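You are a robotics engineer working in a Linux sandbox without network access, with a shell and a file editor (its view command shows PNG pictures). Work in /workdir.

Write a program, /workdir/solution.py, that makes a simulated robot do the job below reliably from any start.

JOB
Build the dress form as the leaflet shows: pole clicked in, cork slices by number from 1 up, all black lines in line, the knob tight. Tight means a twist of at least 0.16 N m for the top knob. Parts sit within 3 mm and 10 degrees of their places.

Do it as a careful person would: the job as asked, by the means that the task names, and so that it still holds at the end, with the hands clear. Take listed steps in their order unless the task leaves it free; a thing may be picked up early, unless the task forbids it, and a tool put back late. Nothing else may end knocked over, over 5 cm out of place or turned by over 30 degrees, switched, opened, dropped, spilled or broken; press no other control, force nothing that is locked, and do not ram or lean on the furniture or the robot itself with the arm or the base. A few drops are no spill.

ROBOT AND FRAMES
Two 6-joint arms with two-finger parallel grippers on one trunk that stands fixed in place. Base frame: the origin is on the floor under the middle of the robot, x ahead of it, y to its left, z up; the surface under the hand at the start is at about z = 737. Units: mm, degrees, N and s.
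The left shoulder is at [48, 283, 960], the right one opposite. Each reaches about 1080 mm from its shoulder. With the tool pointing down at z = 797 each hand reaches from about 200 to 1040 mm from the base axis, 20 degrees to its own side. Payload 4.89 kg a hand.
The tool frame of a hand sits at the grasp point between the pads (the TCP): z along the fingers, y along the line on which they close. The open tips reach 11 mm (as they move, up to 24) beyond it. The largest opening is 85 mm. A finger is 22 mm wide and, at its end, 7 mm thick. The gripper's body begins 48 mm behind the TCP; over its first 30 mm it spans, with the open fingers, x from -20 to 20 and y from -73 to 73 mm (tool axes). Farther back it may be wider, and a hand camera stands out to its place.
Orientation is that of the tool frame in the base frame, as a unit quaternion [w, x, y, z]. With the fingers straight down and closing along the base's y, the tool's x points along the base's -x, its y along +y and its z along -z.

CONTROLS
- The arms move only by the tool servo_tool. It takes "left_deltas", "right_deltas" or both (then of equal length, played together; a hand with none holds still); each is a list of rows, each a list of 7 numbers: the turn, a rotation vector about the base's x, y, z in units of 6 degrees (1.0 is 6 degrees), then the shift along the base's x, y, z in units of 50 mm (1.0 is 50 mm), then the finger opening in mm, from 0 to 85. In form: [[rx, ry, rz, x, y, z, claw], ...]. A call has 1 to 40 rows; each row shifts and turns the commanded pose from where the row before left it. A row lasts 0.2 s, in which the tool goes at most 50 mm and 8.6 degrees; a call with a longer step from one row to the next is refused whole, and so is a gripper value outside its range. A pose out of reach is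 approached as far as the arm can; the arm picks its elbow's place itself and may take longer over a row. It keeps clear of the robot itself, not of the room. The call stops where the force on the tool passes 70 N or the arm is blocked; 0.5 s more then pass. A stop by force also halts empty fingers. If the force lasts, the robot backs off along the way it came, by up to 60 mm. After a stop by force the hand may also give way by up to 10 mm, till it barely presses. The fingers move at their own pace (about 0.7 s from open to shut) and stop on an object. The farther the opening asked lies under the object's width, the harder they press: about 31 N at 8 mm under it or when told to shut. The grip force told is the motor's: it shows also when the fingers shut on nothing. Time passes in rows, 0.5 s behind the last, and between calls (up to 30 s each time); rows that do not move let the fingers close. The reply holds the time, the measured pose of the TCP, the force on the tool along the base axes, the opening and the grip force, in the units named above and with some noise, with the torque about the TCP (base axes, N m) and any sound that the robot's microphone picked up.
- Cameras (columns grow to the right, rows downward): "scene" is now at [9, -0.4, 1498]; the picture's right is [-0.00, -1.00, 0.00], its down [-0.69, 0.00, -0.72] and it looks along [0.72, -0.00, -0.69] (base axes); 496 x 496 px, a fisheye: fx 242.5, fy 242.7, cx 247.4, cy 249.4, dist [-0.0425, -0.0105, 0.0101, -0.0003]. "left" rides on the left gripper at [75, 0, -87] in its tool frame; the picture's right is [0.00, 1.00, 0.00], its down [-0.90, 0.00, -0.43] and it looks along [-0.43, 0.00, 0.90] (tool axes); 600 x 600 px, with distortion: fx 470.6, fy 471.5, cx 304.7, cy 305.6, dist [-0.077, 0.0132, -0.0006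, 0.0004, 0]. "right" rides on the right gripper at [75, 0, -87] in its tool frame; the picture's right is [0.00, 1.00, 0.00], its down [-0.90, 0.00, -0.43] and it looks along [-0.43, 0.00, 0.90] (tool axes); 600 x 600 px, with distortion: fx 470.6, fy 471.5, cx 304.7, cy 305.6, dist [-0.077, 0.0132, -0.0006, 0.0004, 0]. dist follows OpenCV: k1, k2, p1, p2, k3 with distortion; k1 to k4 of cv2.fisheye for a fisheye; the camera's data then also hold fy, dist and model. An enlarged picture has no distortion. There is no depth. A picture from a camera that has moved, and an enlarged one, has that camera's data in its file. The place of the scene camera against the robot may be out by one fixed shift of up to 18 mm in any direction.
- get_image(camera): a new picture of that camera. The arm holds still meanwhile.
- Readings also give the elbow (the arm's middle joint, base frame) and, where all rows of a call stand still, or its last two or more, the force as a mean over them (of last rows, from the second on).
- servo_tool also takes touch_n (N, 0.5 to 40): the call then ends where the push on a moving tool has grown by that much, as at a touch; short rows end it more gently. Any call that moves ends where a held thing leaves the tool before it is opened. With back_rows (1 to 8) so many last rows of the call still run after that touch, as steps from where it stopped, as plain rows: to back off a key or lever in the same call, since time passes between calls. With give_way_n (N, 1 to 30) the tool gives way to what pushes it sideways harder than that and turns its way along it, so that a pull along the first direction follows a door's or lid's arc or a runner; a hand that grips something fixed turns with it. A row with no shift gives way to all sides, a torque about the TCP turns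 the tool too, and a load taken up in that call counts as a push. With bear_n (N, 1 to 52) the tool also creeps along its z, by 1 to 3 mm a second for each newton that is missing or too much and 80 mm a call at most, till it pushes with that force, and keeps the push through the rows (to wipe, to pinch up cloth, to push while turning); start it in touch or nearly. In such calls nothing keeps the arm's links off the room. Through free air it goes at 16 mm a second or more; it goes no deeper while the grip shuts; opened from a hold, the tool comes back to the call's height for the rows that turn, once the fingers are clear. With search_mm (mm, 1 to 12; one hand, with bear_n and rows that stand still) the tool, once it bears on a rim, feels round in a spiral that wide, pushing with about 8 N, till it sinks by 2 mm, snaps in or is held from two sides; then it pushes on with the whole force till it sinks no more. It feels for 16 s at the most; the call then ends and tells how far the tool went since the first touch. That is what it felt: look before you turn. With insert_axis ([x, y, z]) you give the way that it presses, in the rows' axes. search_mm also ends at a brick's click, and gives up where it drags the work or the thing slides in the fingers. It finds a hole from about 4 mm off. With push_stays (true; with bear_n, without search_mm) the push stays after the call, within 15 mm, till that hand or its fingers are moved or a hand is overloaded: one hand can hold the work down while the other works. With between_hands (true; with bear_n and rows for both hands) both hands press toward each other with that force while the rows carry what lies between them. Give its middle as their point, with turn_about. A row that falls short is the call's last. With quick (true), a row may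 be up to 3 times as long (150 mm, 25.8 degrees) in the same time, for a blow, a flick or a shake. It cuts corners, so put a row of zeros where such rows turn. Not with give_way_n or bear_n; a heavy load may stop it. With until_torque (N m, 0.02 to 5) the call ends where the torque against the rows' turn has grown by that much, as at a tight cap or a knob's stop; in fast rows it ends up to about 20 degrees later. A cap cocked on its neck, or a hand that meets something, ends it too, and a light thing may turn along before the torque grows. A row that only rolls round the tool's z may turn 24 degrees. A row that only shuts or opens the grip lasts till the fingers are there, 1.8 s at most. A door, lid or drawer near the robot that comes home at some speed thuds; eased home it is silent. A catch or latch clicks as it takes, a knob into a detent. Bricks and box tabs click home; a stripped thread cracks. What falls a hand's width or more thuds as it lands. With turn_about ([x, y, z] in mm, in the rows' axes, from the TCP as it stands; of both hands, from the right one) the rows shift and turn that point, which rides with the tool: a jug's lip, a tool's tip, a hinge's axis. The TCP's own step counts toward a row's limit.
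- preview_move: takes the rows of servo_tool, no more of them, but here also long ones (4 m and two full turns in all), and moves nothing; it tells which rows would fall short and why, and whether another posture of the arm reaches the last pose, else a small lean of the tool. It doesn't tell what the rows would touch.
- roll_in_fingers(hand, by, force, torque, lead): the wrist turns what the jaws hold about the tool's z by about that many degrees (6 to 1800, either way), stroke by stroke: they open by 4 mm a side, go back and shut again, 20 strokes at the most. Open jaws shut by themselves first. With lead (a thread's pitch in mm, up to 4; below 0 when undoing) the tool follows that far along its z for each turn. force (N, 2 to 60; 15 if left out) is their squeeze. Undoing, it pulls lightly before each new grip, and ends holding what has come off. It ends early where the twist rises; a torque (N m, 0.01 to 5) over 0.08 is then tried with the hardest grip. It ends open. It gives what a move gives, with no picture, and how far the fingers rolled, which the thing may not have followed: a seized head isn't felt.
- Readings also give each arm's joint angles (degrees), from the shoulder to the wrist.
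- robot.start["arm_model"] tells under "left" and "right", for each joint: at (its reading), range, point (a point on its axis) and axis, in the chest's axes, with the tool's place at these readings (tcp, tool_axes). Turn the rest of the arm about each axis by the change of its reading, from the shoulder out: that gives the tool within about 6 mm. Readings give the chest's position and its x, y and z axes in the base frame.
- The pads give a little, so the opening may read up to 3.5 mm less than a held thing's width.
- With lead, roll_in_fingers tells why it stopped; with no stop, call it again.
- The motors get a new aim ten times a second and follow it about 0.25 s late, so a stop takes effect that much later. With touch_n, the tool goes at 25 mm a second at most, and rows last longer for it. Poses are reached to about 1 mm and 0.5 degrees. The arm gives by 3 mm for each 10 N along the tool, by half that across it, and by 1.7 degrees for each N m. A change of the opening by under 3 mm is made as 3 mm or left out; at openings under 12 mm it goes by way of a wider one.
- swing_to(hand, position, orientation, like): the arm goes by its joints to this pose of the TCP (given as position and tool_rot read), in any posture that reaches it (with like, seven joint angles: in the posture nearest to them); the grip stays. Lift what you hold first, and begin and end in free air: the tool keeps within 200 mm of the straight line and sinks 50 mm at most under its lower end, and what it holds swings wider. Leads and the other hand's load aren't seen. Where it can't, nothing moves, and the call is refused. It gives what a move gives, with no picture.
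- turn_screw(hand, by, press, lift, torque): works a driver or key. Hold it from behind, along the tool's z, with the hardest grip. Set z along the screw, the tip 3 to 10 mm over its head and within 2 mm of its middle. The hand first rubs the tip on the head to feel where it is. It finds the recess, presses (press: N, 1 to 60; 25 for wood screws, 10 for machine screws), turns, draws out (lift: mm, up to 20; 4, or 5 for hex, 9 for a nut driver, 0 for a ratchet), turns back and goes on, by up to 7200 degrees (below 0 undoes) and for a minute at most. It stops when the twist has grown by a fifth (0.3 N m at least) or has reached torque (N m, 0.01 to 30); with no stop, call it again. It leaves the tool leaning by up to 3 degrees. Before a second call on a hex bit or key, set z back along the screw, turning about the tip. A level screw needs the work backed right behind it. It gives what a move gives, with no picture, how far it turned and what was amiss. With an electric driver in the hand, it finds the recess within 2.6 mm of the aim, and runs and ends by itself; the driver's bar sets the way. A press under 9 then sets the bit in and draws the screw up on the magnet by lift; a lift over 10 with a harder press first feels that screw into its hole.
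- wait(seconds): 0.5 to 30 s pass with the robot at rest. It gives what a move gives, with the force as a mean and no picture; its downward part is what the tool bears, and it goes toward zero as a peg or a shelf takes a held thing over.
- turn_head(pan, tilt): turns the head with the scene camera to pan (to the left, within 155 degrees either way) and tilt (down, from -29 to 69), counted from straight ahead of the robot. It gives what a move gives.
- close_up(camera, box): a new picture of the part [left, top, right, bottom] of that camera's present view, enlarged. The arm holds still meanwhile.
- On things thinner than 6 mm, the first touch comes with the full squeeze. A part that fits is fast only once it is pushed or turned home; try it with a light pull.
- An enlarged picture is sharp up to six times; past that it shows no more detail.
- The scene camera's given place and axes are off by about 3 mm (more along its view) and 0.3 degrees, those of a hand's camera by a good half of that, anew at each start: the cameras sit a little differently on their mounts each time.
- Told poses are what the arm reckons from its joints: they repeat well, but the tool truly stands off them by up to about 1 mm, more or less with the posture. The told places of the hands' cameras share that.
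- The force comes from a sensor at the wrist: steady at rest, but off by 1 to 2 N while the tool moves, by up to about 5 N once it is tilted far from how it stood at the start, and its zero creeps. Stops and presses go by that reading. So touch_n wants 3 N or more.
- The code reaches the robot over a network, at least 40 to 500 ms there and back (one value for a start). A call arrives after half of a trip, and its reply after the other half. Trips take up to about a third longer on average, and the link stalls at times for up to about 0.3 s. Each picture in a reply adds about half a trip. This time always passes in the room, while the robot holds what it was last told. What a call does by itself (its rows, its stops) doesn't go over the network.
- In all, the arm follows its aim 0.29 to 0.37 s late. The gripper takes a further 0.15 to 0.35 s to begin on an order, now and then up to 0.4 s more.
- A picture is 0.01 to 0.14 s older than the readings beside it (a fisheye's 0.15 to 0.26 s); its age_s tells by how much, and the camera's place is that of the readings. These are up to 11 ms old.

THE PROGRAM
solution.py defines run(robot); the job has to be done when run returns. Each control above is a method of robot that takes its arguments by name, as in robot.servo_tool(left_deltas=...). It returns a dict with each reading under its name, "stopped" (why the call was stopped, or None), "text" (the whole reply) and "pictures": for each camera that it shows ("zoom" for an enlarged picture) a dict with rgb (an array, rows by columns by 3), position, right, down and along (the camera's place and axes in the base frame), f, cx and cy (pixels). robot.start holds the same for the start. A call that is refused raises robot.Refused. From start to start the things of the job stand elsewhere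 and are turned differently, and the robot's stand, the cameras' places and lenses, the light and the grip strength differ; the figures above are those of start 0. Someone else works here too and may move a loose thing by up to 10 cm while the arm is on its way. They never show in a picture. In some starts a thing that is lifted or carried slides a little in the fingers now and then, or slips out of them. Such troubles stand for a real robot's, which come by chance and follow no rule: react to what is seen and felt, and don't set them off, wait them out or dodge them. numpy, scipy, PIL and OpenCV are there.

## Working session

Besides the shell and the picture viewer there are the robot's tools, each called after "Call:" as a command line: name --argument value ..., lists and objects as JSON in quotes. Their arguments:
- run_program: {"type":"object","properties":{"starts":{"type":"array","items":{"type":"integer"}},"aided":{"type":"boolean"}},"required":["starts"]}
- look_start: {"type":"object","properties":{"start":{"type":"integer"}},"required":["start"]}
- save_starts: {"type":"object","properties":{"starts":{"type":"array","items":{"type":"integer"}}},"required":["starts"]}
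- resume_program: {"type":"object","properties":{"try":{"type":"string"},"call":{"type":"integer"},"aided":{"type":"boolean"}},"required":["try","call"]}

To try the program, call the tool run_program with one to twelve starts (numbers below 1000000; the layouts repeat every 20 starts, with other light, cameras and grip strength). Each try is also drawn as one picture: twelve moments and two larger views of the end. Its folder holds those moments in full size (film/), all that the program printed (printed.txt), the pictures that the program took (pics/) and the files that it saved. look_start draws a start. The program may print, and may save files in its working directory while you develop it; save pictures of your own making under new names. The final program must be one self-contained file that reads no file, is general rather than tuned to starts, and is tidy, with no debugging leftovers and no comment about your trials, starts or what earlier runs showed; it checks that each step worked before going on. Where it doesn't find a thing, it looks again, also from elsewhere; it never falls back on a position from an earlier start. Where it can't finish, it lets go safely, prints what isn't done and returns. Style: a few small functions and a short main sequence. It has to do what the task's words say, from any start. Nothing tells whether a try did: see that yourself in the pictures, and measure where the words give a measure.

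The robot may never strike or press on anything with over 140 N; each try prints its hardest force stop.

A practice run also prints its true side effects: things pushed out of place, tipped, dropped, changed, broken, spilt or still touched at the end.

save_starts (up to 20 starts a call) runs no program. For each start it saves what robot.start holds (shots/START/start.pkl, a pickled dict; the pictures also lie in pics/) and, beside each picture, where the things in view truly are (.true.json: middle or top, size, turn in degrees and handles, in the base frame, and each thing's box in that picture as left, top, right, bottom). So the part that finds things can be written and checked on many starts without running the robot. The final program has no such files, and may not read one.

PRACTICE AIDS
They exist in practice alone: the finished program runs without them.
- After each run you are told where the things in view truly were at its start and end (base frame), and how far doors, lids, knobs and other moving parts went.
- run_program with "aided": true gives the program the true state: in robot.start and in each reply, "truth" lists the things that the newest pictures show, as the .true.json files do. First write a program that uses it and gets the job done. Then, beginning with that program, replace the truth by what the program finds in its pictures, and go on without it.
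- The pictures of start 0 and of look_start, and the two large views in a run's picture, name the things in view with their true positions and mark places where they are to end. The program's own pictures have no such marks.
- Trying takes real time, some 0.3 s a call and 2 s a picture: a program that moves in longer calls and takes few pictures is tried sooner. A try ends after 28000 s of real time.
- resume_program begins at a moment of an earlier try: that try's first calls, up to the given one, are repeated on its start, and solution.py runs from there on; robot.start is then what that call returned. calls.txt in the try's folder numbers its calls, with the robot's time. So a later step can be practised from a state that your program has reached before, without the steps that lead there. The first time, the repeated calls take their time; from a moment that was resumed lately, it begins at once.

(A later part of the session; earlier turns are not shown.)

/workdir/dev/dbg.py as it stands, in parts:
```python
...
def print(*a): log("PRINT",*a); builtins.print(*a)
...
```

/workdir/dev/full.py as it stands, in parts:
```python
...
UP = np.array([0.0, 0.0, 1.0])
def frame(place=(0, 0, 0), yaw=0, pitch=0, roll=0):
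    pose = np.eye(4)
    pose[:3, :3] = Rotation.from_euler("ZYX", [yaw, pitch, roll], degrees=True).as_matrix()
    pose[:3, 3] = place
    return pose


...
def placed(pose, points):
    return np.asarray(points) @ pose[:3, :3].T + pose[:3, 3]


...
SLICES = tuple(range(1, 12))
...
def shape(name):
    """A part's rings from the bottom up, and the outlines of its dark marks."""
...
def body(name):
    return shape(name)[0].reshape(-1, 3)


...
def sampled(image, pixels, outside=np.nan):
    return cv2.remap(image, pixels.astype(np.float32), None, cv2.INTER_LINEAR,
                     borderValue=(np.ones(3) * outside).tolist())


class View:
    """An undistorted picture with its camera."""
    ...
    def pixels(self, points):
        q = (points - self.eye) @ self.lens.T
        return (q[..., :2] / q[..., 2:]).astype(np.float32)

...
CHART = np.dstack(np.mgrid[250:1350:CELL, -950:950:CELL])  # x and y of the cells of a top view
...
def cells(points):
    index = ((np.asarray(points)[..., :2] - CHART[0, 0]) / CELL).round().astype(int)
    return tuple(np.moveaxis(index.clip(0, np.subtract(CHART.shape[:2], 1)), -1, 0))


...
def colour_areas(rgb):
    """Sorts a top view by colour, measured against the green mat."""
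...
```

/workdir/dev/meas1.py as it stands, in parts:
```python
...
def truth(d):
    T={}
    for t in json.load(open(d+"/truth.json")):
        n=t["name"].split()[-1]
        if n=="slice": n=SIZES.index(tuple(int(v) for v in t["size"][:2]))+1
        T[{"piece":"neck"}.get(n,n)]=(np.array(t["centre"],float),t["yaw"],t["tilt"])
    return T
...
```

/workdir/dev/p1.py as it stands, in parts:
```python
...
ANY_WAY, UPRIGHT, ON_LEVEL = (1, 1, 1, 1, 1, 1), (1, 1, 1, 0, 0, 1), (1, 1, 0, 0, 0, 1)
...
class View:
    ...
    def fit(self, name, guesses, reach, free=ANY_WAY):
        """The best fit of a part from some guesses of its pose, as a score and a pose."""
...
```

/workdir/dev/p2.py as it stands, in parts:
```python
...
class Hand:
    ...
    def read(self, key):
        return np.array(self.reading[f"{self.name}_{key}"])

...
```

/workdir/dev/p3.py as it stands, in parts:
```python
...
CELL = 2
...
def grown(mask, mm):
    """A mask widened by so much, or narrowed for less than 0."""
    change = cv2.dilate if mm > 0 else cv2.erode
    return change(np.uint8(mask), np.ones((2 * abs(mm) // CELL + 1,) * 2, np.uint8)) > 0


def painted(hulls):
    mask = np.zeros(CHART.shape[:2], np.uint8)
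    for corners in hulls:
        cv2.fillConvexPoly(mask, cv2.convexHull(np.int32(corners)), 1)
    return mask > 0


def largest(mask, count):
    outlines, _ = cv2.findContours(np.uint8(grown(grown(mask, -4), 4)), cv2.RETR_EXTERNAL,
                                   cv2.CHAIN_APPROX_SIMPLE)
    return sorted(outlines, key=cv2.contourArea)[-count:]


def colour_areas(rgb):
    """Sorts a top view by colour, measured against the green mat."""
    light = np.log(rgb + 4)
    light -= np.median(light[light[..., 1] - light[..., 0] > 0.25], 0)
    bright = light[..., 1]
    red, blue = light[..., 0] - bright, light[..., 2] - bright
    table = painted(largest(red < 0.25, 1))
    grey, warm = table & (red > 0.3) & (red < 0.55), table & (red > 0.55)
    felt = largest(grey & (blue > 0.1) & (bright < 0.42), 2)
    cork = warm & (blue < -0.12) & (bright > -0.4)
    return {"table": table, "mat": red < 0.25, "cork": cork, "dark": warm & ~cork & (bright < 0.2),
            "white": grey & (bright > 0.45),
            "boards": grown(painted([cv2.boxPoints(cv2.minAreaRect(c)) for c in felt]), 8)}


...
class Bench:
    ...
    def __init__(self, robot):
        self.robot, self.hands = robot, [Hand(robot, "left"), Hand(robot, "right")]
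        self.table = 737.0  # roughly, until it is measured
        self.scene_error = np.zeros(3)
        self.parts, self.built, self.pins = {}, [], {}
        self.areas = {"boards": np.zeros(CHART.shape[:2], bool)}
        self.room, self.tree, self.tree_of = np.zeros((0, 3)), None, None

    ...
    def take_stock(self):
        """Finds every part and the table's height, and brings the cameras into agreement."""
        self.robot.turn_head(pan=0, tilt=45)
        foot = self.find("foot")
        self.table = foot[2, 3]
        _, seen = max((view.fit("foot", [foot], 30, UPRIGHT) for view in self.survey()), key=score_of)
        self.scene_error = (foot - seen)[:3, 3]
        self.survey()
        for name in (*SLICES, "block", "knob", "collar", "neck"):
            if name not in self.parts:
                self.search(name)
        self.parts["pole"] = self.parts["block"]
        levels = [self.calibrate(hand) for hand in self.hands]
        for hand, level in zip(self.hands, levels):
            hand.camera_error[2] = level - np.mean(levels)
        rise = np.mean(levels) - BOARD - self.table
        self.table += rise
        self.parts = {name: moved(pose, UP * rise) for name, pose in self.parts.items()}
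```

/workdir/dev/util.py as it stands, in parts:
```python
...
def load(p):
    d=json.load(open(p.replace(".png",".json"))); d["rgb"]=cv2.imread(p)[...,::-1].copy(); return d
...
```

```bash
cd /workdir && cat dev/p4.py dev/dbg.py dev/mk.sh dev/t7.py
```

```text
# ---------------------------------------------------------------- taking and setting down

SLANT = 54  # at this tilt the hand passes down beside the pole, and its camera sees the slot
PIN_TOP = 286  # above the table, like the heights of the seats, which are in the leaflet's order
SEATS = {"pole": 18, "collar": 40, **{n: 76 + 15.9 * (n - 1) for n in SLICES}, "neck": 251, "knob": 275}
Grip = namedtuple("Grip", "hand pose width opening")


def grip_on(hand, name, pose, bearing, tilt, lift, slack):
    """A grip across a part, with the pads' lowest corners lift above its lower face."""
    across = frame(yaw=bearing)[:3, 1]
    near, far = np.percentile(body(name) @ across, (0, 100))
    corner = 11 * (abs(np.sin(np.radians(tilt))) + np.cos(np.radians(tilt)))
    pads = pose @ tool(across * (near + far) / 2 + UP * (lift + corner), bearing, tilt)
    if tilt_of(pose) > 45:
        lowest = pads[2, 3] - 11 * abs(pads[2, [0, 2]]).sum()
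        pads = moved(pads, UP * max(0, placed(pose, body(name))[:, 2].min() + 3 - lowest))
    return Grip(hand, backed(pads, tip_reach(far - near) - 11), far - near, far - near + slack)


def can_grip(bench, name, grip, margin=3):
    """Whether the hand can come to the grip, shut and lift."""
    coming = [backed(grip.pose, way) for way in (0, 10, 20, 35, 70)]
    lifting = [moved(grip.pose, UP * way) for way in (0, 45)]
    return (bench.clear(grip.hand, lifting, gripper_balls(grip.width), margin, name)
            and bench.clear(grip.hand, coming, gripper_balls(grip.opening), margin, name))


def seat_for(bench, hand, name, held, width, margin=3):
    """The part's pose on the form, turned so that the hand can bring it there; else None."""
    foot = bench.parts["foot"]
    turns = (0,) if name in SLICES else range(0, 360, 45) if name == "knob" else (0, 180)
    seats = [frame((*foot[:2, 3], bench.table + SEATS[name]), yaw_of(foot) + turn) for turn in turns]
    travel = {"pole": 45, "knob": 50}.get(name, PIN_TOP + 16 - SEATS[name])
    for seat in sorted(seats, key=lambda seat: (seat @ np.linalg.inv(held))[0, 0]):
        end = seat @ np.linalg.inv(held)
        way = [moved(end, UP * rise) for rise in np.linspace(8, travel, 5)]
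        if hand.side * end[1, 2] < 0.4 and bench.clear(hand, way, gripper_balls(width), margin, name):
            return seat
    return None


def grip_to_mount(bench, name, pose, margin=3):
    """A grip in which the part can go straight onto the form; None if there is none."""
    bearings, tilt, lifts, slacks = {
        "pole": ((90, 270), -45, (72,), (30,)),
        "knob": (np.array([180, 135, 225, 90, 270]) - yaw_of(pose), 0, (4,), (18, 9)),
        "collar": ((0, 180), SLANT, (9, 16), (18, 9))}.get(name, ((0, 180), SLANT, (4,), (18, 9)))
    if tilt_of(pose) > 28:
        return None
    for hand, slack, lift, bearing in product(bench.nearest_hands(pose[:3, 3]), slacks, lifts, bearings):
        grip = grip_on(hand, name, pose, bearing, tilt, lift, slack)
        held = np.linalg.inv(grip.pose) @ pose
        if seat_for(bench, hand, name, held, grip.width) is not None and can_grip(bench, name, grip, margin):
            return grip
    return None


def grip_to_shift(bench, name, pose):
    """A grip in which the part can be set down upright elsewhere; None if there is none."""
    if tilt_of(pose) < 45:
        bearings = (0, 180) if name in SLICES else range(0, 360, 20)
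        poses, tilts, lifts = [pose], (0, 25, -25), (4, 8)
    else:
        poses = [pose] + [pose @ frame(UP * height(name), 0, 180)] * (name != "knob")
        bearings, tilts, lifts = (0, 180), (45, -45, 55, -55, 35, -35), (4,)
    for slack, lift, tilt, hand in product((18, 9), lifts, tilts, bench.nearest_hands(pose[:3, 3])):
        grips = [grip_on(hand, name, p, bearing, tilt, lift, slack) for p in poses for bearing in bearings]
        for grip in sorted(grips, key=lambda grip: grip.pose[0, 0]):
            if can_grip(bench, name, grip):
                return grip
    return None


def take(bench, name, grip):
    """Looks again from close by, grips and lifts. Gives False if the part lies otherwise now."""
    hand = grip.hand
    hand.claw = min(grip.opening, 85)
    bench.go(hand, backed(grip.pose, 70))
    mark, before = "block" if name == "pole" else name, bench.parts.pop(name)
    seen = hand.sight(mark, before, 25, ANY_WAY if name in SLICES else UPRIGHT, SURE[mark] - 0.06)
    bench.parts[name] = pose = bench.settled(mark, seen)
    grip = grip._replace(pose=pose @ np.linalg.inv(before) @ grip.pose)
    if len(line(hand.pose, backed(grip.pose, 70), gap=2)) > 6 or not can_grip(bench, name, grip, 0.5):
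        return False
    hand.glide(backed(grip.pose, 45))
    short = hand.feel(grip.pose, 7)
    if short < 4:
        hand.open_to(0)
    del bench.parts[name]
    if short >= 4 or not -6 < hand.read("grip_width") - grip.width < 3:
        hand.open_to(grip.opening)
        hand.glide(backed(hand.pose, 70))
        raise Trouble(f"the fingers missed {label(name)}")
    hand.load, hand.held = name, np.linalg.inv(hand.pose) @ seen
    hand.glide(moved(hand.pose, 45 * UP))
    return True


def free_spots(bench, name, near):
    """Level places with room for the part, the nearest first."""
    radius = int(body(name)[:, 0].max())
    boards, table = bench.areas["boards"], grown(bench.areas["table"], -60)
    level = grown(boards, -min(radius + 12, 40)) | grown(table & ~boards, -radius - 12)
    spots = CHART[::12, ::12][level[::12, ::12]]
    spots = np.c_[spots, bench.ground(spots)]
    gaps, _ = bench.obstacles().query(spots + 8 * UP)
    return sorted(spots[gaps > radius + 14], key=lambda spot: np.linalg.norm(spot - near))


def set_down(bench, hand):
    """Stands the load on a free spot, if it can on one from which it can go onto the form."""
    name, width = hand.load, float(hand.read("grip_width"))
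    spots = free_spots(bench, name, hand.pose[:3, 3])
    for choosy, spot, yaw in product((True, False), spots, (-90, -130, -50)):
        pose = frame(spot, yaw)
        grip = Grip(hand, hand.holding_at(moved(pose, 3 * UP)), width, width + 14)
        if can_grip(bench, name, grip, 6) and not (choosy and grip_to_mount(bench, name, pose, 6) is None):
            break
    else:
        raise Trouble(f"no room to set {label(name)} down")
    bench.go(hand, hand.holding_at(moved(pose, 40 * UP)))
    if hand.feel(hand.holding_at(moved(pose, -4 * UP)), 4) > 14:
        hand.glide(moved(hand.pose, 40 * UP))
        bench.survey()
        raise Trouble("something lay in the way")
    hand.play([moved(hand.pose, 0.5 * UP)])
    hand.let_go()
    bench.parts[name] = pose


def shift(bench, name):
    """Sets a part down handier than it lies; if it is hemmed in, its nearest neighbour."""
    loose = set(bench.parts) - {"foot", "block", "pole", *bench.built}
    for other in sorted(loose, key=lambda n: np.linalg.norm((bench.parts[n] - bench.parts[name])[:3, 3]))[:3]:
        grip = grip_to_shift(bench, other, bench.parts[other])
        if grip:
            if take(bench, other, grip):
                set_down(bench, grip.hand)
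            return
    raise Trouble(f"no hand can get at {label(name)}")


def fetch(bench, name):
    """Gives the hand that holds the part ready for the form."""
    for _ in range(7):
        if name == "pole":
            bench.parts.setdefault(name, bench.find("block"))
        grip = grip_to_mount(bench, name, bench.find(name))
        if grip is None:
            shift(bench, name)
            continue
        if name not in ("pole", "knob"):
            held = np.linalg.inv(grip.pose) @ bench.parts[name]
            pin_for(bench, grip.hand, seat_for(bench, grip.hand, name, held, grip.width) @ np.linalg.inv(held))
        if take(bench, name, grip):
            return grip.hand
    raise Trouble(f"{label(name)} could not be gripped")


# ---------------------------------------------------------------- building the form

def pin_for(bench, hand, pose):
    """Where the pin is as this hand sees it when turned like the pose; measured on first need."""
    foot = bench.parts["foot"]
    half = 180 * (abs(wrapped(yaw_of(pose) - yaw_of(foot))) > 90)
    if (hand, half) not in bench.pins:
        guess = frame((*foot[:2, 3], bench.table + PIN_TOP - height("pin")), yaw_of(foot))
        hand.claw = 85
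        bench.go(hand, tool(guess[:3, 3] + 175 * UP, yaw_of(foot) + half, SLANT) @ frame(-CAMERA))
        bench.pins[hand, half] = hand.sight("pin", guess, 8, ON_LEVEL, 0.45)[:2, 3]
    return bench.pins[hand, half]


def seat_of_load(bench, hand):
    seat = seat_for(bench, hand, hand.load, hand.held, hand.read("grip_width"), 0)
    if seat is None:
        raise Trouble("it has slid too far in the fingers")
    return seat


def feed_pole(bench, hand, socket, pose):
    """Lowers the pole into the slot of the foot or of the block. Gives that part's pose."""
    depth = 22 if socket == "foot" else 30
    bench.go(hand, hand.holding_at(moved(pose, UP * (height(socket) + 16))))
    for _ in range(5):
        pose = hand.sight(socket, pose, 12, UPRIGHT, 0.25)
        mouth = moved(pose, UP * height(socket))
        end = hand.sight("pole end", hand.pose @ hand.held, 8, (1, 1, 0, 0, 0, 0), 0.3)
        hand.held = np.linalg.inv(hand.pose) @ end
        hand.glide(hand.holding_at(moved(mouth, 5 * UP)))
        if hand.lower(mouth[2, 3] - depth + 2) < 8:
            return pose
        end = hand.pose @ hand.held
        hand.held = np.linalg.inv(hand.pose) @ moved(end, UP * (mouth - end)[2, 3])
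        hand.glide(moved(hand.pose, 12 * UP))
    raise Trouble("the pole does not go into its slot")


def seat_pole(bench, hand):
    seat = seat_of_load(bench, hand)
    foot = feed_pole(bench, hand, "foot", moved(seat, -UP * SEATS["pole"]))
    start, rest, clicked = hand.pose, hand.force(), False
    for pushes in range(1, 20):
        hand.play([moved(hand.pose, -2 * UP)])
        clicked = "snap" in hand.reading["text"] or "click" in hand.reading["text"]
        if clicked or hand.read("ft_force")[2] > 50:
            break
    hand.play([moved(hand.pose, UP * (2 * pushes - (start - hand.pose)[2, 3]))])
    hand.let_go()
    bench.parts["foot"] = frame((*foot[:2, 3], bench.table), yaw_of(bench.parts["foot"]))
    bench.parts["pole"] = moved(bench.parts["foot"], UP * SEATS["pole"])
    if not clicked:
        raise Trouble("the pole did not click in")
    bench.built.append("pole")


def thread(bench, hand):
    """Carries the load down the pole onto the stack."""
    top = bench.table + PIN_TOP
    for attempt, across in enumerate((0, 0, 2, -2)):
        seat = seat_of_load(bench, hand)
        seat[:2, 3] = pin_for(bench, hand, hand.holding_at(seat))
        above = moved(seat, UP * (top + 16 - seat[2, 3]) + across * seat[:3, 1])
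        if attempt:
            hand.glide(moved(hand.pose, UP * (above - hand.pose @ hand.held)[2, 3]))
        bench.go(hand, hand.holding_at(above))
        hand.check_load()
        seat_of_load(bench, hand)
        hand.glide(hand.holding_at(moved(above, -6 * UP)))
        hand.glide(hand.holding_at(moved(above, -10 * UP)))
        if seat[2, 3] + hand.lower(seat[2, 3]) < top - 26:
            return hand.let_go()
    hand.glide(moved(hand.pose, 45 * UP))
    raise Trouble("it does not go onto the pole")


def screw_on(bench, hand):
    """Sets the knob on the pin and turns it tight."""
    seat = seat_of_load(bench, hand)
    bench.go(hand, hand.holding_at(moved(seat, 50 * UP)))
    hand.check_load(ON_LEVEL)
    neck = hand.sight("neck", bench.parts["neck"], 8, UPRIGHT, 0.35)
    seat[:3, 3] = neck[:3, 3] + UP * (SEATS["knob"] - SEATS["neck"])
    hand.glide(hand.holding_at(moved(seat, 20 * UP)))
    hand.glide(hand.holding_at(moved(seat, 16 * UP)))
    if hand.lower(seat[2, 3] + 6) > 3:
        hand.play([hand.pose] * 3, bear_n=6, search_mm=4)
    if (hand.pose @ hand.held - seat)[2, 3] > 9:
        hand.glide(moved(hand.pose, 30 * UP))
        raise Trouble("it does not go onto the pin")
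    hand.load = None
    for _ in range(8):
        hand.reading = bench.robot.roll_in_fingers(hand=hand.name, by=1800, lead=1, torque=0.25)
        if hand.reading["stopped"]:
            break
    tight = "torque asked" in str(hand.reading["stopped"])
    hand.open_to(50)
    hand.glide(moved(hand.pose, 45 * UP))
    if not tight:
        raise Trouble("it did not turn tight")


def check_seated(bench, hand, name):
    """Looks whether the part sits in its place on the form, and notes it if so."""
    foot = bench.parts["foot"]
    seat = frame((*foot[:2, 3], bench.table + SEATS[name]), yaw_of(foot))
    for bearing in sorted(yaw_of(foot) + np.array([0, 180, 90, 270]), key=lambda b: abs(wrapped(b - yaw_of(hand.pose)))):
        pose = backed(tool(placed(seat, UP * (height(name) + 12)), bearing, SLANT), 75)
        if bench.clear(hand, [pose], gripper_balls(85), 8):
            hand.claw = 85
            bench.go(hand, pose)
            seen = hand.sight(name, seat, 5, UPRIGHT, 0.35)
            if np.linalg.norm((seen - seat)[:3, 3]) < 8:
                bench.parts[name] = seat
                bench.built.append(name)
                return


def mount(bench, name):
    """Puts one part on the form, trying again after each mishap."""
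    hand = None
    for _ in range(6):
        try:
            for holder in bench.hands:
                if holder.load not in (None, "pole"):
                    set_down(bench, holder)
            if hand is None or not hand.load:
                hand = fetch(bench, name)
            {"pole": seat_pole, "knob": screw_on}.get(name, thread)(bench, hand)
        except Trouble as trouble:
            print(f"Trouble with {label(name)}: {trouble}.")
        if hand and not hand.load and name not in (*bench.parts, "pole"):
            with suppress(Trouble):
                check_seated(bench, hand, name)
        if name in bench.built:
            return
    raise Trouble(f"{label(name)} could not be mounted")


def withdraw(bench):
    for hand in bench.hands:
        with suppress(Trouble):
            if hand.load == "pole":
                feed_pole(bench, hand, "block", bench.parts["block"])
                hand.let_go()
            elif hand.load:
                set_down(bench, hand)
            bench.park(hand)


def run(robot):
    bench = Bench(robot)
    try:
        bench.take_stock()
        for name in SEATS:
            mount(bench, name)
    except (Trouble, robot.Refused) as trouble:
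        missing = ", ".join(label(name) for name in SEATS if name not in bench.built)
        print(f"Stopped because {trouble}. Not on the form: {missing}.")
    withdraw(bench)


# ======== debug wrappers
import builtins, json, time, pickle, sys
np.set_printoptions(suppress=True,linewidth=200,legacy="1.25")
_SIZES=[(92,58),(90,58),(86,56),(76,50),(65,44),(68,46),(75,53),(79,57),(84,57),(93,52),(93,42)]
def things(r):
    T={}
    for t in r.get("truth",[]):
        n=t["name"].split()[-1]
        try:
            if n=="slice": n=_SIZES.index(tuple(int(v) for v in t["size"][:2]))+1
            T[{"piece":"neck"}.get(n,n)]=(np.array(t["centre"],float),t["yaw"],t["tilt"])
        except Exception: pass
    return T
_S={"T":{},"n":0,"clock":0,"t0":time.time()}
def log(*a):
    with open("log.txt","a") as f: builtins.print(f"{_S['n']:3d} {_S['clock']:5.0f} {time.time()-_S['t0']:5.0f}",*a,file=f)
def print(*a): log("PRINT",*a); builtins.print(*a)
_KNOWN=("clock","_position","_tool_rot","_ft_force","_wrist_torque","_grip_width","_grip_force","_joint angles","_elbow","chest ","head pan","joints allow","mean force")
def _extra(r): return " | ".join(l for l in r["text"].split("\n") if not any(k in l.split(":")[0] for k in _KNOWN))[:260]
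def _p(p): return f"{p[:3,3].round(1)} {Rotation.from_matrix(p[:3,:3]).as_euler('ZYX',degrees=True).round(1)}"
class _Robot:
    def __init__(s,r): s.r=r; s.start=r.start; s.Refused=r.Refused
    def __getattr__(s,k):
        def f(**kw):
            r=getattr(s.r,k)(**kw); _S["n"]+=1; _S["clock"]=r.get("clock",_S["clock"]); _S["T"]=things(r)
            h=kw.get("hand") or next((x[:-7] for x in kw if x.endswith("_deltas")),None)
            if h: log("   .",h[0],len(kw.get(h+"_deltas",[])),{a:b for a,b in kw.items() if "deltas" not in a} or "",r[h+"_position"],"F",r[h+"_ft_force"],"w",r[h+"_grip_width"],r[h+"_grip_force"],_extra(r))
            return r
        return f
_fit=View.fit
def _fit2(s,name,g,*a):
    sc,p=_fit(s,name,g,*a); who=sys._getframe(2).f_code.co_name
    if len(g)==1 or sc>0.5 and sc>SURE[name]-.08:
        e=""; t=_S["T"].get({"pin":"pole","pole end":"pole"}.get(name,name))
        if t: e=f"err {(placed(p,(body(name).min(0)+body(name).max(0))/2)-t[0]).round(1)} yaw {wrapped(yaw_of(p)-t[1]):.1f} tilt {tilt_of(p):.1f}/{t[2]}"
        log("  FIT",who,name,"%.2f"%sc,_p(p),"moved",(p-g[0])[:3,3].round(1),e)
    with open("fits.pkl","ab") as f: pickle.dump((_S["n"],who,name,sc,p,s.eye,g[:1],a),f)
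    return sc,p
View.fit=_fit2
def _wrap(name,owner=None):
    f=getattr(owner,name) if owner else globals()[name]
    def g(*a,**k):
        d=[_p(x) if isinstance(x,np.ndarray) and x.shape==(4,4) else x.name+":"+str(x.load) if isinstance(x,Hand) else f"{x.hand.name} {_p(x.pose)} w{x.width:.0f}/{x.opening:.0f}" if isinstance(x,Grip) else x for x in a if not isinstance(x,Bench)]
        log(name.upper(),*d)
        try: r=f(*a,**k)
        except Trouble as t: log("  !!",name,t); raise
        if name in("lower","calibrate"): log("  ->",name,round(r,1))
        if name=="take_stock": b=a[0]; log("  STOCK table",b.table,"scene",b.scene_error.round(1),[h.camera_error.round(1) for h in b.hands])
        return r
    if owner: setattr(owner,name,g)
    else: globals()[name]=g
for _n in "mount take set_down shift seat_pole thread screw_on".split(): _wrap(_n)
for _n in "survey search take_stock calibrate".split(): _wrap(_n,Bench)
_wrap("lower",Hand)
_run=run
def run(robot):
    r=_Robot(robot); _run(r); r.close_up(camera="scene",box=[180,160,320,300]); log("END")
#!/bin/bash
# mk.sh [extra python]  -> solution.py with debug wrappers
cd /workdir; cat dev/p1.py dev/p2.py dev/p3.py dev/p4.py > dev/full.py; cat dev/full.py dev/dbg.py > solution.py; echo "$1" >> solution.py; python3 -c "import solution"
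import sys,time,glob; sys.path[:0]=["dev","."]
from full import *; from vis import *; from meas1 import truth; from util import load
np.set_printoptions(linewidth=220,suppress=True)
ims=[]
for d in sorted(glob.glob("runs/011_start*")):
    T=truth(d); pics=[load(p) for p in sorted(glob.glob(d+"/pics/*_zoom.png"))[:3]]; V=[View(p) for p in pics]
    tz=T["foot"][0][2]-20; foot=frame(T["foot"][0]-20*UP,T["foot"][1])
    sc,seen=max((v.fit("foot",[foot],30,UPRIGHT) for v in V),key=score_of); e=(foot-seen)[:3,3]; V=[View(p,e) for p in pics]
    G=np.dstack([CHART,np.full(CHART.shape[:2],tz+10)]); top=np.max([sampled(v.rgb,v.pixels(G),0) for v in V],0)
    A=colour_areas(top); R=room_points(A,tz); print(d[-2:],round(sc,2),e.round(1),len(R))
    im=(top*.6).astype(np.uint8)
    for k,c in (("cork",(255,200,0)),("dark",(255,0,0)),("white",(255,255,255))): im[A[k]]=c
    im[A["boards"]&~grown(A["boards"],-4)]=(0,255,255); m=np.zeros(im.shape[:2],bool); m[cells(R)]=1; m=grown(m,6); im[m&~grown(m,-6)]=(255,0,255)
    ims.append(cv2.resize(im[::-1,::-1,::-1],(475,275),interpolation=cv2.INTER_AREA))
sheet(ims,3)
```

```bash
cd /workdir && python3 - <<'E'
import re
p=open('dev/p3.py').read()
p=p.replace('''def largest(mask, count):
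    outlines, _ = cv2.findContours(np.uint8(grown(grown(mask, -4), 4)), cv2.RETR_EXTERNAL,
                                   cv2.CHAIN_APPROX_SIMPLE)
    return sorted(outlines, key=cv2.contourArea)[-count:]
''','''def large_patches(mask):
    """The outlines of the patches of over a square decimetre, the largest first."""
    outlines, _ = cv2.findContours(np.uint8(grown(grown(mask, -4), 4)), cv2.RETR_EXTERNAL,
                                   cv2.CHAIN_APPROX_SIMPLE)
    large = [outline for outline in outlines if cv2.contourArea(outline) > (100 / CELL) ** 2]
    return sorted(large, key=cv2.contourArea, reverse=True)
''')
p=p.replace("table = painted(largest(red < 0.25, 1))","table = painted([np.vstack(large_patches(red < 0.25))])")
p=p.replace("felt = largest(grey & (blue > 0.1) & (bright < 0.42), 2)","felt = large_patches(grey & (blue > 0.1) & (bright < 0.42))[:2]")
p=p.replace('view.fit("foot", [foot], 30, UPRIGHT)','view.fit("foot", [foot], 30, ON_LEVEL)')
p=p.replace("        self.scene_error = np.zeros(3)\n","        self.scene_error, self.eye = np.zeros(3), None\n")
open('dev/p3.py','w').write(p)
t=open('dev/t7.py').read().replace("30,UPRIGHT","30,ON_LEVEL")
open('dev/t7.py','w').write(t)
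E
dev/mk.sh && python3 dev/t7.py; cat dev/meas1.py | head -40; python3 -c "
import json;d=json.load(open('/workdir/shots/0/pics/000_scene.true.json'));print(json.dumps(d)[:3000])"
```

```text
20 0.7 [-8.3  0.1  0. ] 16703
21 0.57 [-10.7   3.5   0. ] 16991
22 0.73 [-10.5  -2.4   0. ] 16730
23 0.64 [-20.7  -1.9   0. ] 15920
24 0.63 [-8.8  1.8  0. ] 15794
25 0.68 [-13.1  -0.    0. ] 16460
26 0.77 [-7.4 -0.2  0. ] 15995
27 0.73 [-6.3  2.1  0. ] 15719
28 0.68 [-11.4   0.8   0. ] 16148
29 0.61 [-14.2  -5.    0. ] 16826
30 0.64 [-10.  -3.   0.] 16856
31 0.64 [-10.8  -0.3   0. ] 16841
import sys; sys.path[:0]=["dev","."]
from util import *; import glob
from mont import mont
SIZES=[(92,58),(90,58),(86,56),(76,50),(65,44),(68,46),(75,53),(79,57),(84,57),(93,52),(93,42)]
def truth(d):
    T={}
    for t in json.load(open(d+"/truth.json")):
        n=t["name"].split()[-1]
        if n=="slice": n=SIZES.index(tuple(int(v) for v in t["size"][:2]))+1
        T[{"piece":"neck"}.get(n,n)]=(np.array(t["centre"],float),t["yaw"],t["tilt"])
    return T
def views(d):
    o=json.load(open(d+"/order.json")); f=sorted(glob.glob(d+"/pics/*_zoom.png"))[-len(o):]
    V={}
    for n,p in zip(o,f): V.setdefault(n,[]).append(load(p))
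    return V
if __name__=="__main__":
  d="runs/010_start0"; T=truth(d); V=views(d)
  us=np.arange(-50,50,.1)+.05; vs=-(np.arange(-36,36,.1)+.05)
  out={}
  for n in range(1,12):
    if n in (3,9,11):
        e="runs/010_start4"; T[n]=truth(e)[n]; V[n]=views(e)[n]*2
    c,yaw,tl=T[n]; o=c+[0,0,8]
    def rect(v):
        a=np.radians(yaw); return plane(v,o,[np.cos(a),np.sin(a),0],[-np.sin(a),np.cos(a),0],us,vs).astype(np.float32)
    base=np.array(V[n][1]["position"])-V[n][0]["position"]
    for it in range(5):
        a=np.radians(yaw); U=np.array([np.cos(a),np.sin(a),0]); W=np.array([-np.sin(a),np.cos(a),0])
        A,B=[rect(v) for v in V[n]]
        if np.linalg.norm(base)>25:
            M=np.eye(2,3,dtype=np.float32); s=np.s_[280:440,250:750]
            fa,fb=[np.clip(cv2.GaussianBlur(x[...,0]-x[...,2],(0,0),3)[s],40,90) for x in (A,B)]
            _,M=cv2.findTransformECC(fa,fb,M,cv2.MOTION_TRANSLATION)
            sh=(M[0,2]*U-M[1,2]*W)*.1
            o[2]-=sh@base/(base@base)*(V[n][0]["position"][2]-o[2])
        f=(A[...,0]-A[...,2]+B[...,0]-B[...,2])/2
        top=np.median(f[200:300,450:550]) if n!=11 else np.median(f[270:300,450:550])
        m=(f<top*.55).astype(np.uint8)
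        m[500:]=0; k,lab,st,cen=cv2.connectedComponentsWithStats(m)
{"time_s": 0.0, "things": [{"name": "form foot", "centre": [753.0, -29.0, 757.0], "size": [130.0, 130.0, 40.0], "yaw": -82.0, "tilt": 0, "foot_top_z": [737.0, 777.0], "box": [238, 244, 268, 267]}, {"name": "wooden collar", "centre": [685.0, 342.0, 765.0], "size": [32.0, 31.0, 36.0], "yaw": -61.0, "tilt": 0, "foot_top_z": [747.0, 783.0], "box": [161, 257, 170, 269]}, {"name": "cork slice", "centre": [732.0, -191.0, 755.0], "size": [92.0, 58.0, 16.0], "yaw": -82.0, "tilt": 0, "foot_top_z": [747.0, 763.0], "box": [280, 251, 301, 263]}, {"name": "cork slice", "centre": [823.0, 260.0, 755.0], "size": [90.0, 58.0, 16.0], "yaw": -96.0, "tilt": 0, "foot_top_z": [747.0, 763.0], "box": [181, 237, 199, 248]}, {"name": "cork slice", "centre": [569.0, -346.0, 754.0], "size": [86.0, 56.0, 16.0], "yaw": 132.0, "tilt": 14, "foot_top_z": [734.0, 774.0], "box": [324, 276, 341, 295]}, {"name": "cork slice", "centre": [564.0, 75.0, 755.0], "size": [76.0, 50.0, 16.0], "yaw": -148.0, "tilt": 0, "foot_top_z": [747.0, 763.0], "box": [219, 281, 235, 298]}, {"name": "cork slice", "centre": [568.0, 318.0, 755.0], "size": [65.0, 44.0, 16.0], "yaw": 106.0, "tilt": 0, "foot_top_z": [747.0, 763.0], "box": [157, 280, 174, 292]}, {"name": "cork slice", "centre": [621.0, -149.0, 755.0], "size": [68.0, 46.0, 16.0], "yaw": -62.0, "tilt": 0, "foot_top_z": [747.0, 763.0], "box": [276, 270, 292, 282]}, {"name": "cork slice", "centre": [731.0, -323.0, 755.0], "size": [75.0, 53.0, 16.0], "yaw": -96.0, "tilt": 0, "foot_top_z": [747.0, 763.0], "box": [313, 251, 329, 261]}, {"name": "cork slice", "centre": [682.0, 109.0, 755.0], "size": [79.0, 57.0, 16.0], "yaw": 162.0, "tilt": 0, "foot_top_z": [747.0, 763.0], "box": [212, 258, 228, 274]}, {"name":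 "cork slice", "centre": [832.0, -188.0, 755.0], "size": [84.0, 57.0, 16.0], "yaw": -78.0, "tilt": 0, "foot_top_z": [747.0, 763.0], "box": [279, 234, 296, 247]}, {"name": "cork slice", "centre": [692.0, 258.0, 755.0], "size": [93.0, 52.0, 16.0], "yaw": 25.0, "tilt": 0, "foot_top_z": [747.0, 763.0], "box": [178, 255, 193, 272]}, {"name": "cork slice", "centre": [825.0, 129.0, 755.0], "size": [93.0, 42.0, 16.0], "yaw": -82.0, "tilt": 0, "foot_top_z": [747.0, 763.0], "box": [208, 238, 228, 247]}, {"name": "neck piece", "centre": [695.0, 442.0, 748.0], "size": [27.0, 26.0, 22.0], "yaw": -31.0, "tilt": 0, "foot_top_z": [737.0, 759.0]}, {"name": "flat pole", "centre": [847.0, -377.0, 881.0], "size": [14.0, 8.0, 268.0], "yaw": -88.0, "tilt": 1, "foot_top_z": [747.0, 1015.0], "box": [323, 190, 339, 236]}, {"name": "top knob", "centre": [683.0, -419.0, 759.0], "size": [27.0, 27.0, 24.0], "yaw": -88.0, "tilt": 0, "foot_top_z": [747.0, 770.0]}]}
```

View /tmp/a.png

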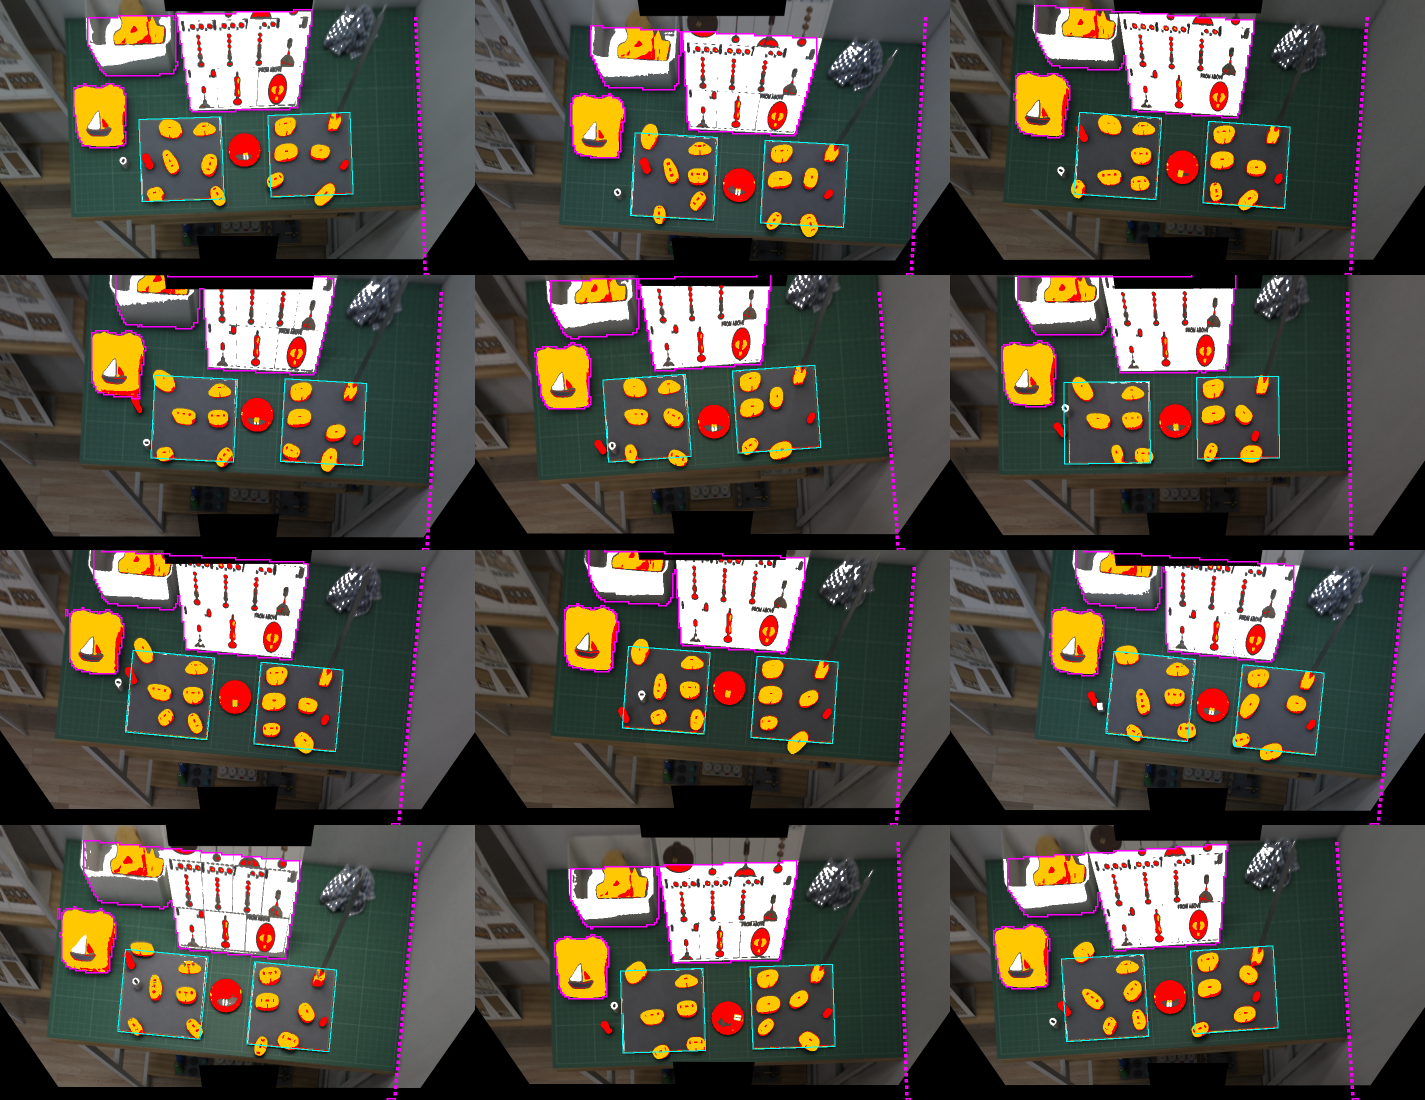

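```bash
cd /workdir && cat > dev/t8.py <<'E'
import sys,time,glob; sys.path[:0]=["dev","."]
from full import *; from vis import *; from meas1 import truth; from util import load
np.set_printoptions(linewidth=220,suppress=True)
for d in sorted(glob.glob("runs/011_start*")):
    T=truth(d); pics=[load(p) for p in sorted(glob.glob(d+"/pics/*_zoom.png"))[:3]]; V0=[View(p) for p in pics]
    tz=T["foot"][0][2]-20; foot=frame(T["foot"][0]-20*UP,T["foot"][1]); out=[]
    for free in (ON_LEVEL,UPRIGHT):
        sc,seen=max((v.fit("foot",[foot],30,free) for v in V0),key=score_of); e=(foot-seen)[:3,3]; V=[View(p,e) for p in pics]
        G=np.dstack([CHART,np.full(CHART.shape[:2],tz+26)]); top=np.max([sampled(v.rgb,v.pixels(G),0) for v in V],0)
        A=colour_areas(top); m=A["cork"]|A["dark"]; L=[];R=[]
        for n in SLICES:
            if n in T and T[n][2]<2:
                pose=frame(T[n][0]-8*UP,T[n][1]); r=placed(pose,body(n))-V[0].eye; s=V[0].eye+r*(tz+26-V[0].eye[2])/r[:,2:]
                h=painted([np.transpose(cells(s)[::-1])]); g=grown(h,16)&m
                (L if T[n][0][1]>foot[1,3] else R).append(CHART[g].mean(0)-CHART[h].mean(0))
        out+=[e.round(0),np.median(L,0).round(1),np.median(R,0).round(1),"|"]
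    print(d[-2:],*out)
E
python3 dev/t8.py
```

```text
20 [-8.  0.  0.] [-2.6  4. ] [-1.1 -1.3] | [  3.  -0. -11.] [-1.5 -0.4] [0.4 1.4] |
21 [-11.   3.   0.] [1.1 4.8] [-0.5 -2.8] | [  4.   1. -17.] [-0.3  0.2] [0.7 0.7] |
22 [-10.  -2.   0.] [-0.6  2.5] [-5.3 -2.7] | [ -2.  -2. -10.] [-0.8 -0.4] [-3.6  0.2] |
23 [-21.  -2.   0.] [1.5 3.7] [-5.  -2.3] | [ -2.  -4. -17.] [ 1.5 -1.9] [-2.2  1.7] |
24 [-9.  2.  0.] [0.5 4.5] [-2.7 -2.7] | [ 13.   2. -21.] [-0.2 -3.1] [-3.4  1.5] |
25 [-13.  -0.   0.] [-0.3  2.1] [ 0.7 -1.9] | [  5.   2. -17.] [-1.8 -2. ] [1.7 1.9] |
26 [-7. -0.  0.] [-0.4  1.7] [ 0.1 -2.1] | [ 2. -0. -9.] [-1.8 -0.8] [ 2.1 -0.2] |
27 [-6.  2.  0.] [1.2 0.6] [-0.9 -1.7] | [  9.   1. -14.] [-0.3 -2.6] [0.9 1.1] |
28 [-11.   1.   0.] [0.6 2.3] [-3.8 -2.9] | [  2.  -1. -13.] [-0.6 -1.6] [-3.   0.1] |
29 [-14.  -5.   0.] [-3.4  2. ] [-1.5 -3.4] | [ -0.  -4. -15.] [-3.7 -2.3] [1.3 0.4] |
30 [-10.  -3.   0.] [-1.9  2.6] [ 0.1 -3. ] | [  1.  -4. -14.] [-1.9 -0.5] [1.  1.3] |
31 [-11.  -0.   0.] [-1.5  1.6] [-0.8 -4.5] | [  1.   1. -13.] [-1.7 -1.3] [ 1.8 -1. ] |
```

```bash
cd /workdir && sed -i 's/view.fit("foot", \[foot\], 30, ON_LEVEL)/view.fit("foot", [foot], 30, UPRIGHT)/' dev/p3.py && dev/mk.sh
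```

```text
(no output)
```

Call:
run_program --starts '[0,1,2]' --aided true

```text
start 0: the program ran to its end; ended at 948 s after 373 calls; force stops 0; side effects: none; picture: runs/012_start0/film.png
truly, at the start (base frame, mm): form foot middle [753.0, -29.0, 757.0], turned -82.0 degrees; wooden collar middle [685.0, 342.0, 765.0], turned -61.0 degrees; cork slice middle [732.0, -191.0, 755.0], turned -82.0 degrees; cork slice middle [823.0, 260.0, 755.0], turned -96.0 degrees; cork slice middle [569.0, -346.0, 754.0], turned 132.0 degrees; cork slice middle [564.0, 75.0, 755.0], turned -148.0 degrees; cork slice middle [568.0, 318.0, 755.0], turned 106.0 degrees; cork slice middle [621.0, -149.0, 755.0], turned -62.0 degrees; cork slice middle [731.0, -323.0, 755.0], turned -96.0 degrees; cork slice middle [682.0, 109.0, 755.0], turned 162.0 degrees; cork slice middle [832.0, -188.0, 755.0], turned -78.0 degrees; cork slice middle [692.0, 258.0, 755.0], turned 25.0 degrees; cork slice middle [825.0, 129.0, 755.0], turned -82.0 degrees; neck piece middle [695.0, 442.0, 748.0], turned -31.0 degrees; flat pole middle [847.0, -377.0, 881.0], turned -88.0 degrees; top knob middle [683.0, -419.0, 759.0], turned -88.0 degrees
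truly, at the end (base frame, mm): form foot middle [753.0, -29.0, 757.0], turned -83.0 degrees; wooden collar middle [753.0, -29.0, 795.0], turned 98.0 degrees; cork slice middle [756.0, -29.0, 821.0], turned -83.0 degrees; cork slice middle [755.0, -29.0, 837.0], turned -83.0 degrees; cork slice middle [756.0, -29.0, 852.0], turned -83.0 degrees; cork slice middle [754.0, -29.0, 868.0], turned -82.0 degrees; cork slice middle [752.0, -29.0, 884.0], turned -82.0 degrees; cork slice middle [752.0, -30.0, 900.0], turned -82.0 degrees; cork slice middle [749.0, -30.0, 916.0], turned -83.0 degrees; cork slice middle [749.0, -30.0, 932.0], turned -83.0 degrees; cork slice middle [748.0, -30.0, 948.0], turned -83.0 degrees; cork slice middle [751.0, -30.0, 964.0], turned -82.0 degrees; cork slice middle [753.0, -29.0, 980.0], turned -83.0 degrees; neck piece middle [753.0, -30.0, 999.0], turned -83.0 degrees; top knob middle [753.0, -29.0, 1024.0], turned -82.0 degrees
Trouble with slice 1: slice 1 is not where it was expected.
Trouble with slice 7: it slipped out of the fingers.

start 1: the program ran to its end; ended at 856 s after 378 calls; force stops 0; side effects: none; picture: runs/012_start1/film.png
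truly, at the start (base frame, mm): form foot middle [612.0, -109.0, 765.0], turned -100.0 degrees; wooden collar middle [668.0, 252.0, 773.0], turned -61.0 degrees; cork slice middle [622.0, -264.0, 763.0], turned -87.0 degrees; cork slice middle [791.0, 241.0, 763.0], turned -22.0 degrees; cork slice middle [447.0, -378.0, 762.0], turned 27.0 degrees; cork slice middle [543.0, 52.0, 763.0], turned -39.0 degrees; cork slice middle [489.0, 202.0, 763.0], turned 172.0 degrees; cork slice middle [461.0, -241.0, 763.0], turned -34.0 degrees; cork slice middle [626.0, -381.0, 763.0], turned 170.0 degrees; cork slice middle [633.0, 51.0, 763.0], turned -90.0 degrees; cork slice middle [723.0, -271.0, 763.0], turned -83.0 degrees; cork slice middle [656.0, 157.0, 763.0], turned 17.0 degrees; cork slice middle [746.0, 45.0, 763.0], turned -87.0 degrees; neck piece middle [573.0, 363.0, 756.0], turned -145.0 degrees; flat pole middle [720.0, -460.0, 889.0], turned -93.0 degrees; top knob middle [565.0, -452.0, 767.0], turned -47.0 degrees
truly, at the end (base frame, mm): form foot middle [611.0, -108.0, 765.0], turned -100.0 degrees; wooden collar middle [611.0, -108.0, 803.0], turned 80.0 degrees; cork slice middle [614.0, -108.0, 829.0], turned -100.0 degrees; cork slice middle [613.0, -109.0, 845.0], turned -100.0 degrees; cork slice middle [613.0, -109.0, 861.0], turned -100.0 degrees; cork slice middle [612.0, -108.0, 877.0], turned -100.0 degrees; cork slice middle [610.0, -108.0, 893.0], turned -100.0 degrees; cork slice middle [610.0, -108.0, 908.0], turned -100.0 degrees; cork slice middle [608.0, -108.0, 924.0], turned -100.0 degrees; cork slice middle [606.0, -107.0, 940.0], turned -100.0 degrees; cork slice middle [607.0, -108.0, 956.0], turned -100.0 degrees; cork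 slice middle [609.0, -108.0, 972.0], turned -100.0 degrees; cork slice middle [611.0, -108.0, 988.0], turned -100.0 degrees; neck piece middle [611.0, -109.0, 1007.0], turned 80.0 degrees; top knob middle [611.0, -108.0, 1032.0], turned -50.0 degrees

start 2: the program ran to its end; ended at 899 s after 497 calls; force stops 0; side effects: none; picture: runs/012_start2/film.png
truly, at the start (base frame, mm): form foot middle [684.0, 19.0, 766.0], turned -102.0 degrees; wooden collar middle [793.0, 407.0, 774.0], turned -101.0 degrees; cork slice middle [701.0, -136.0, 764.0], turned -88.0 degrees; cork slice middle [838.0, 303.0, 764.0], turned -102.0 degrees; cork slice middle [548.0, -240.0, 764.0], turned -49.0 degrees; cork slice middle [612.0, 186.0, 764.0], turned -84.0 degrees; cork slice middle [588.0, 427.0, 764.0], turned -18.0 degrees; cork slice middle [575.0, -111.0, 764.0], turned -170.0 degrees; cork slice middle [671.0, -269.0, 764.0], turned 81.0 degrees; cork slice middle [714.0, 179.0, 764.0], turned -91.0 degrees; cork slice middle [801.0, -144.0, 764.0], turned -84.0 degrees; cork slice middle [634.0, 302.0, 764.0], turned -86.0 degrees; cork slice middle [827.0, 172.0, 764.0], turned -88.0 degrees; neck piece middle [657.0, 491.0, 757.0], turned 62.0 degrees; flat pole middle [796.0, -333.0, 890.0], turned -94.0 degrees; top knob middle [628.0, -358.0, 768.0], turned -94.0 degrees
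truly, at the end (base frame, mm): form foot middle [685.0, 19.0, 766.0], turned -102.0 degrees; wooden collar middle [684.0, 19.0, 804.0], turned 78.0 degrees; cork slice middle [687.0, 18.0, 830.0], turned -102.0 degrees; cork slice middle [687.0, 18.0, 846.0], turned -102.0 degrees; cork slice middle [686.0, 18.0, 862.0], turned -102.0 degrees; cork slice middle [656.0, 205.0, 764.0], turned -86.0 degrees; cork slice middle [588.0, 427.0, 764.0], turned -18.0 degrees; cork slice middle [575.0, -111.0, 764.0], turned -170.0 degrees; cork slice middle [671.0, -269.0, 764.0], turned 81.0 degrees; cork slice middle [715.0, 179.0, 764.0], turned -91.0 degrees; cork slice middle [801.0, -144.0, 764.0], turned -84.0 degrees; cork slice middle [629.0, 321.0, 764.0], turned -90.0 degrees; cork slice middle [827.0, 172.0, 764.0], turned -88.0 degrees; neck piece middle [657.0, 491.0, 757.0], turned 62.0 degrees; flat pole middle [685.0, 19.0, 898.0], turned -102.0 degrees; top knob middle [628.0, -358.0, 768.0], turned -94.0 degrees
Trouble with slice 4: slice 4 is not where it was expected.
Trouble with slice 4: slice 4 could not be gripped.
Trouble with slice 4: slice 4 could not be gripped.
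Trouble with slice 4: slice 4 could not be gripped.
Trouble with slice 4: slice 4 could not be gripped.
Trouble with slice 4: it slipped out of the fingers.
Stopped because slice 4 could not be mounted. Not on the form: slice 4, slice 5, slice 6, slice 7, slice 8, slice 9, slice 10, slice 11, the neck, the knob.
```

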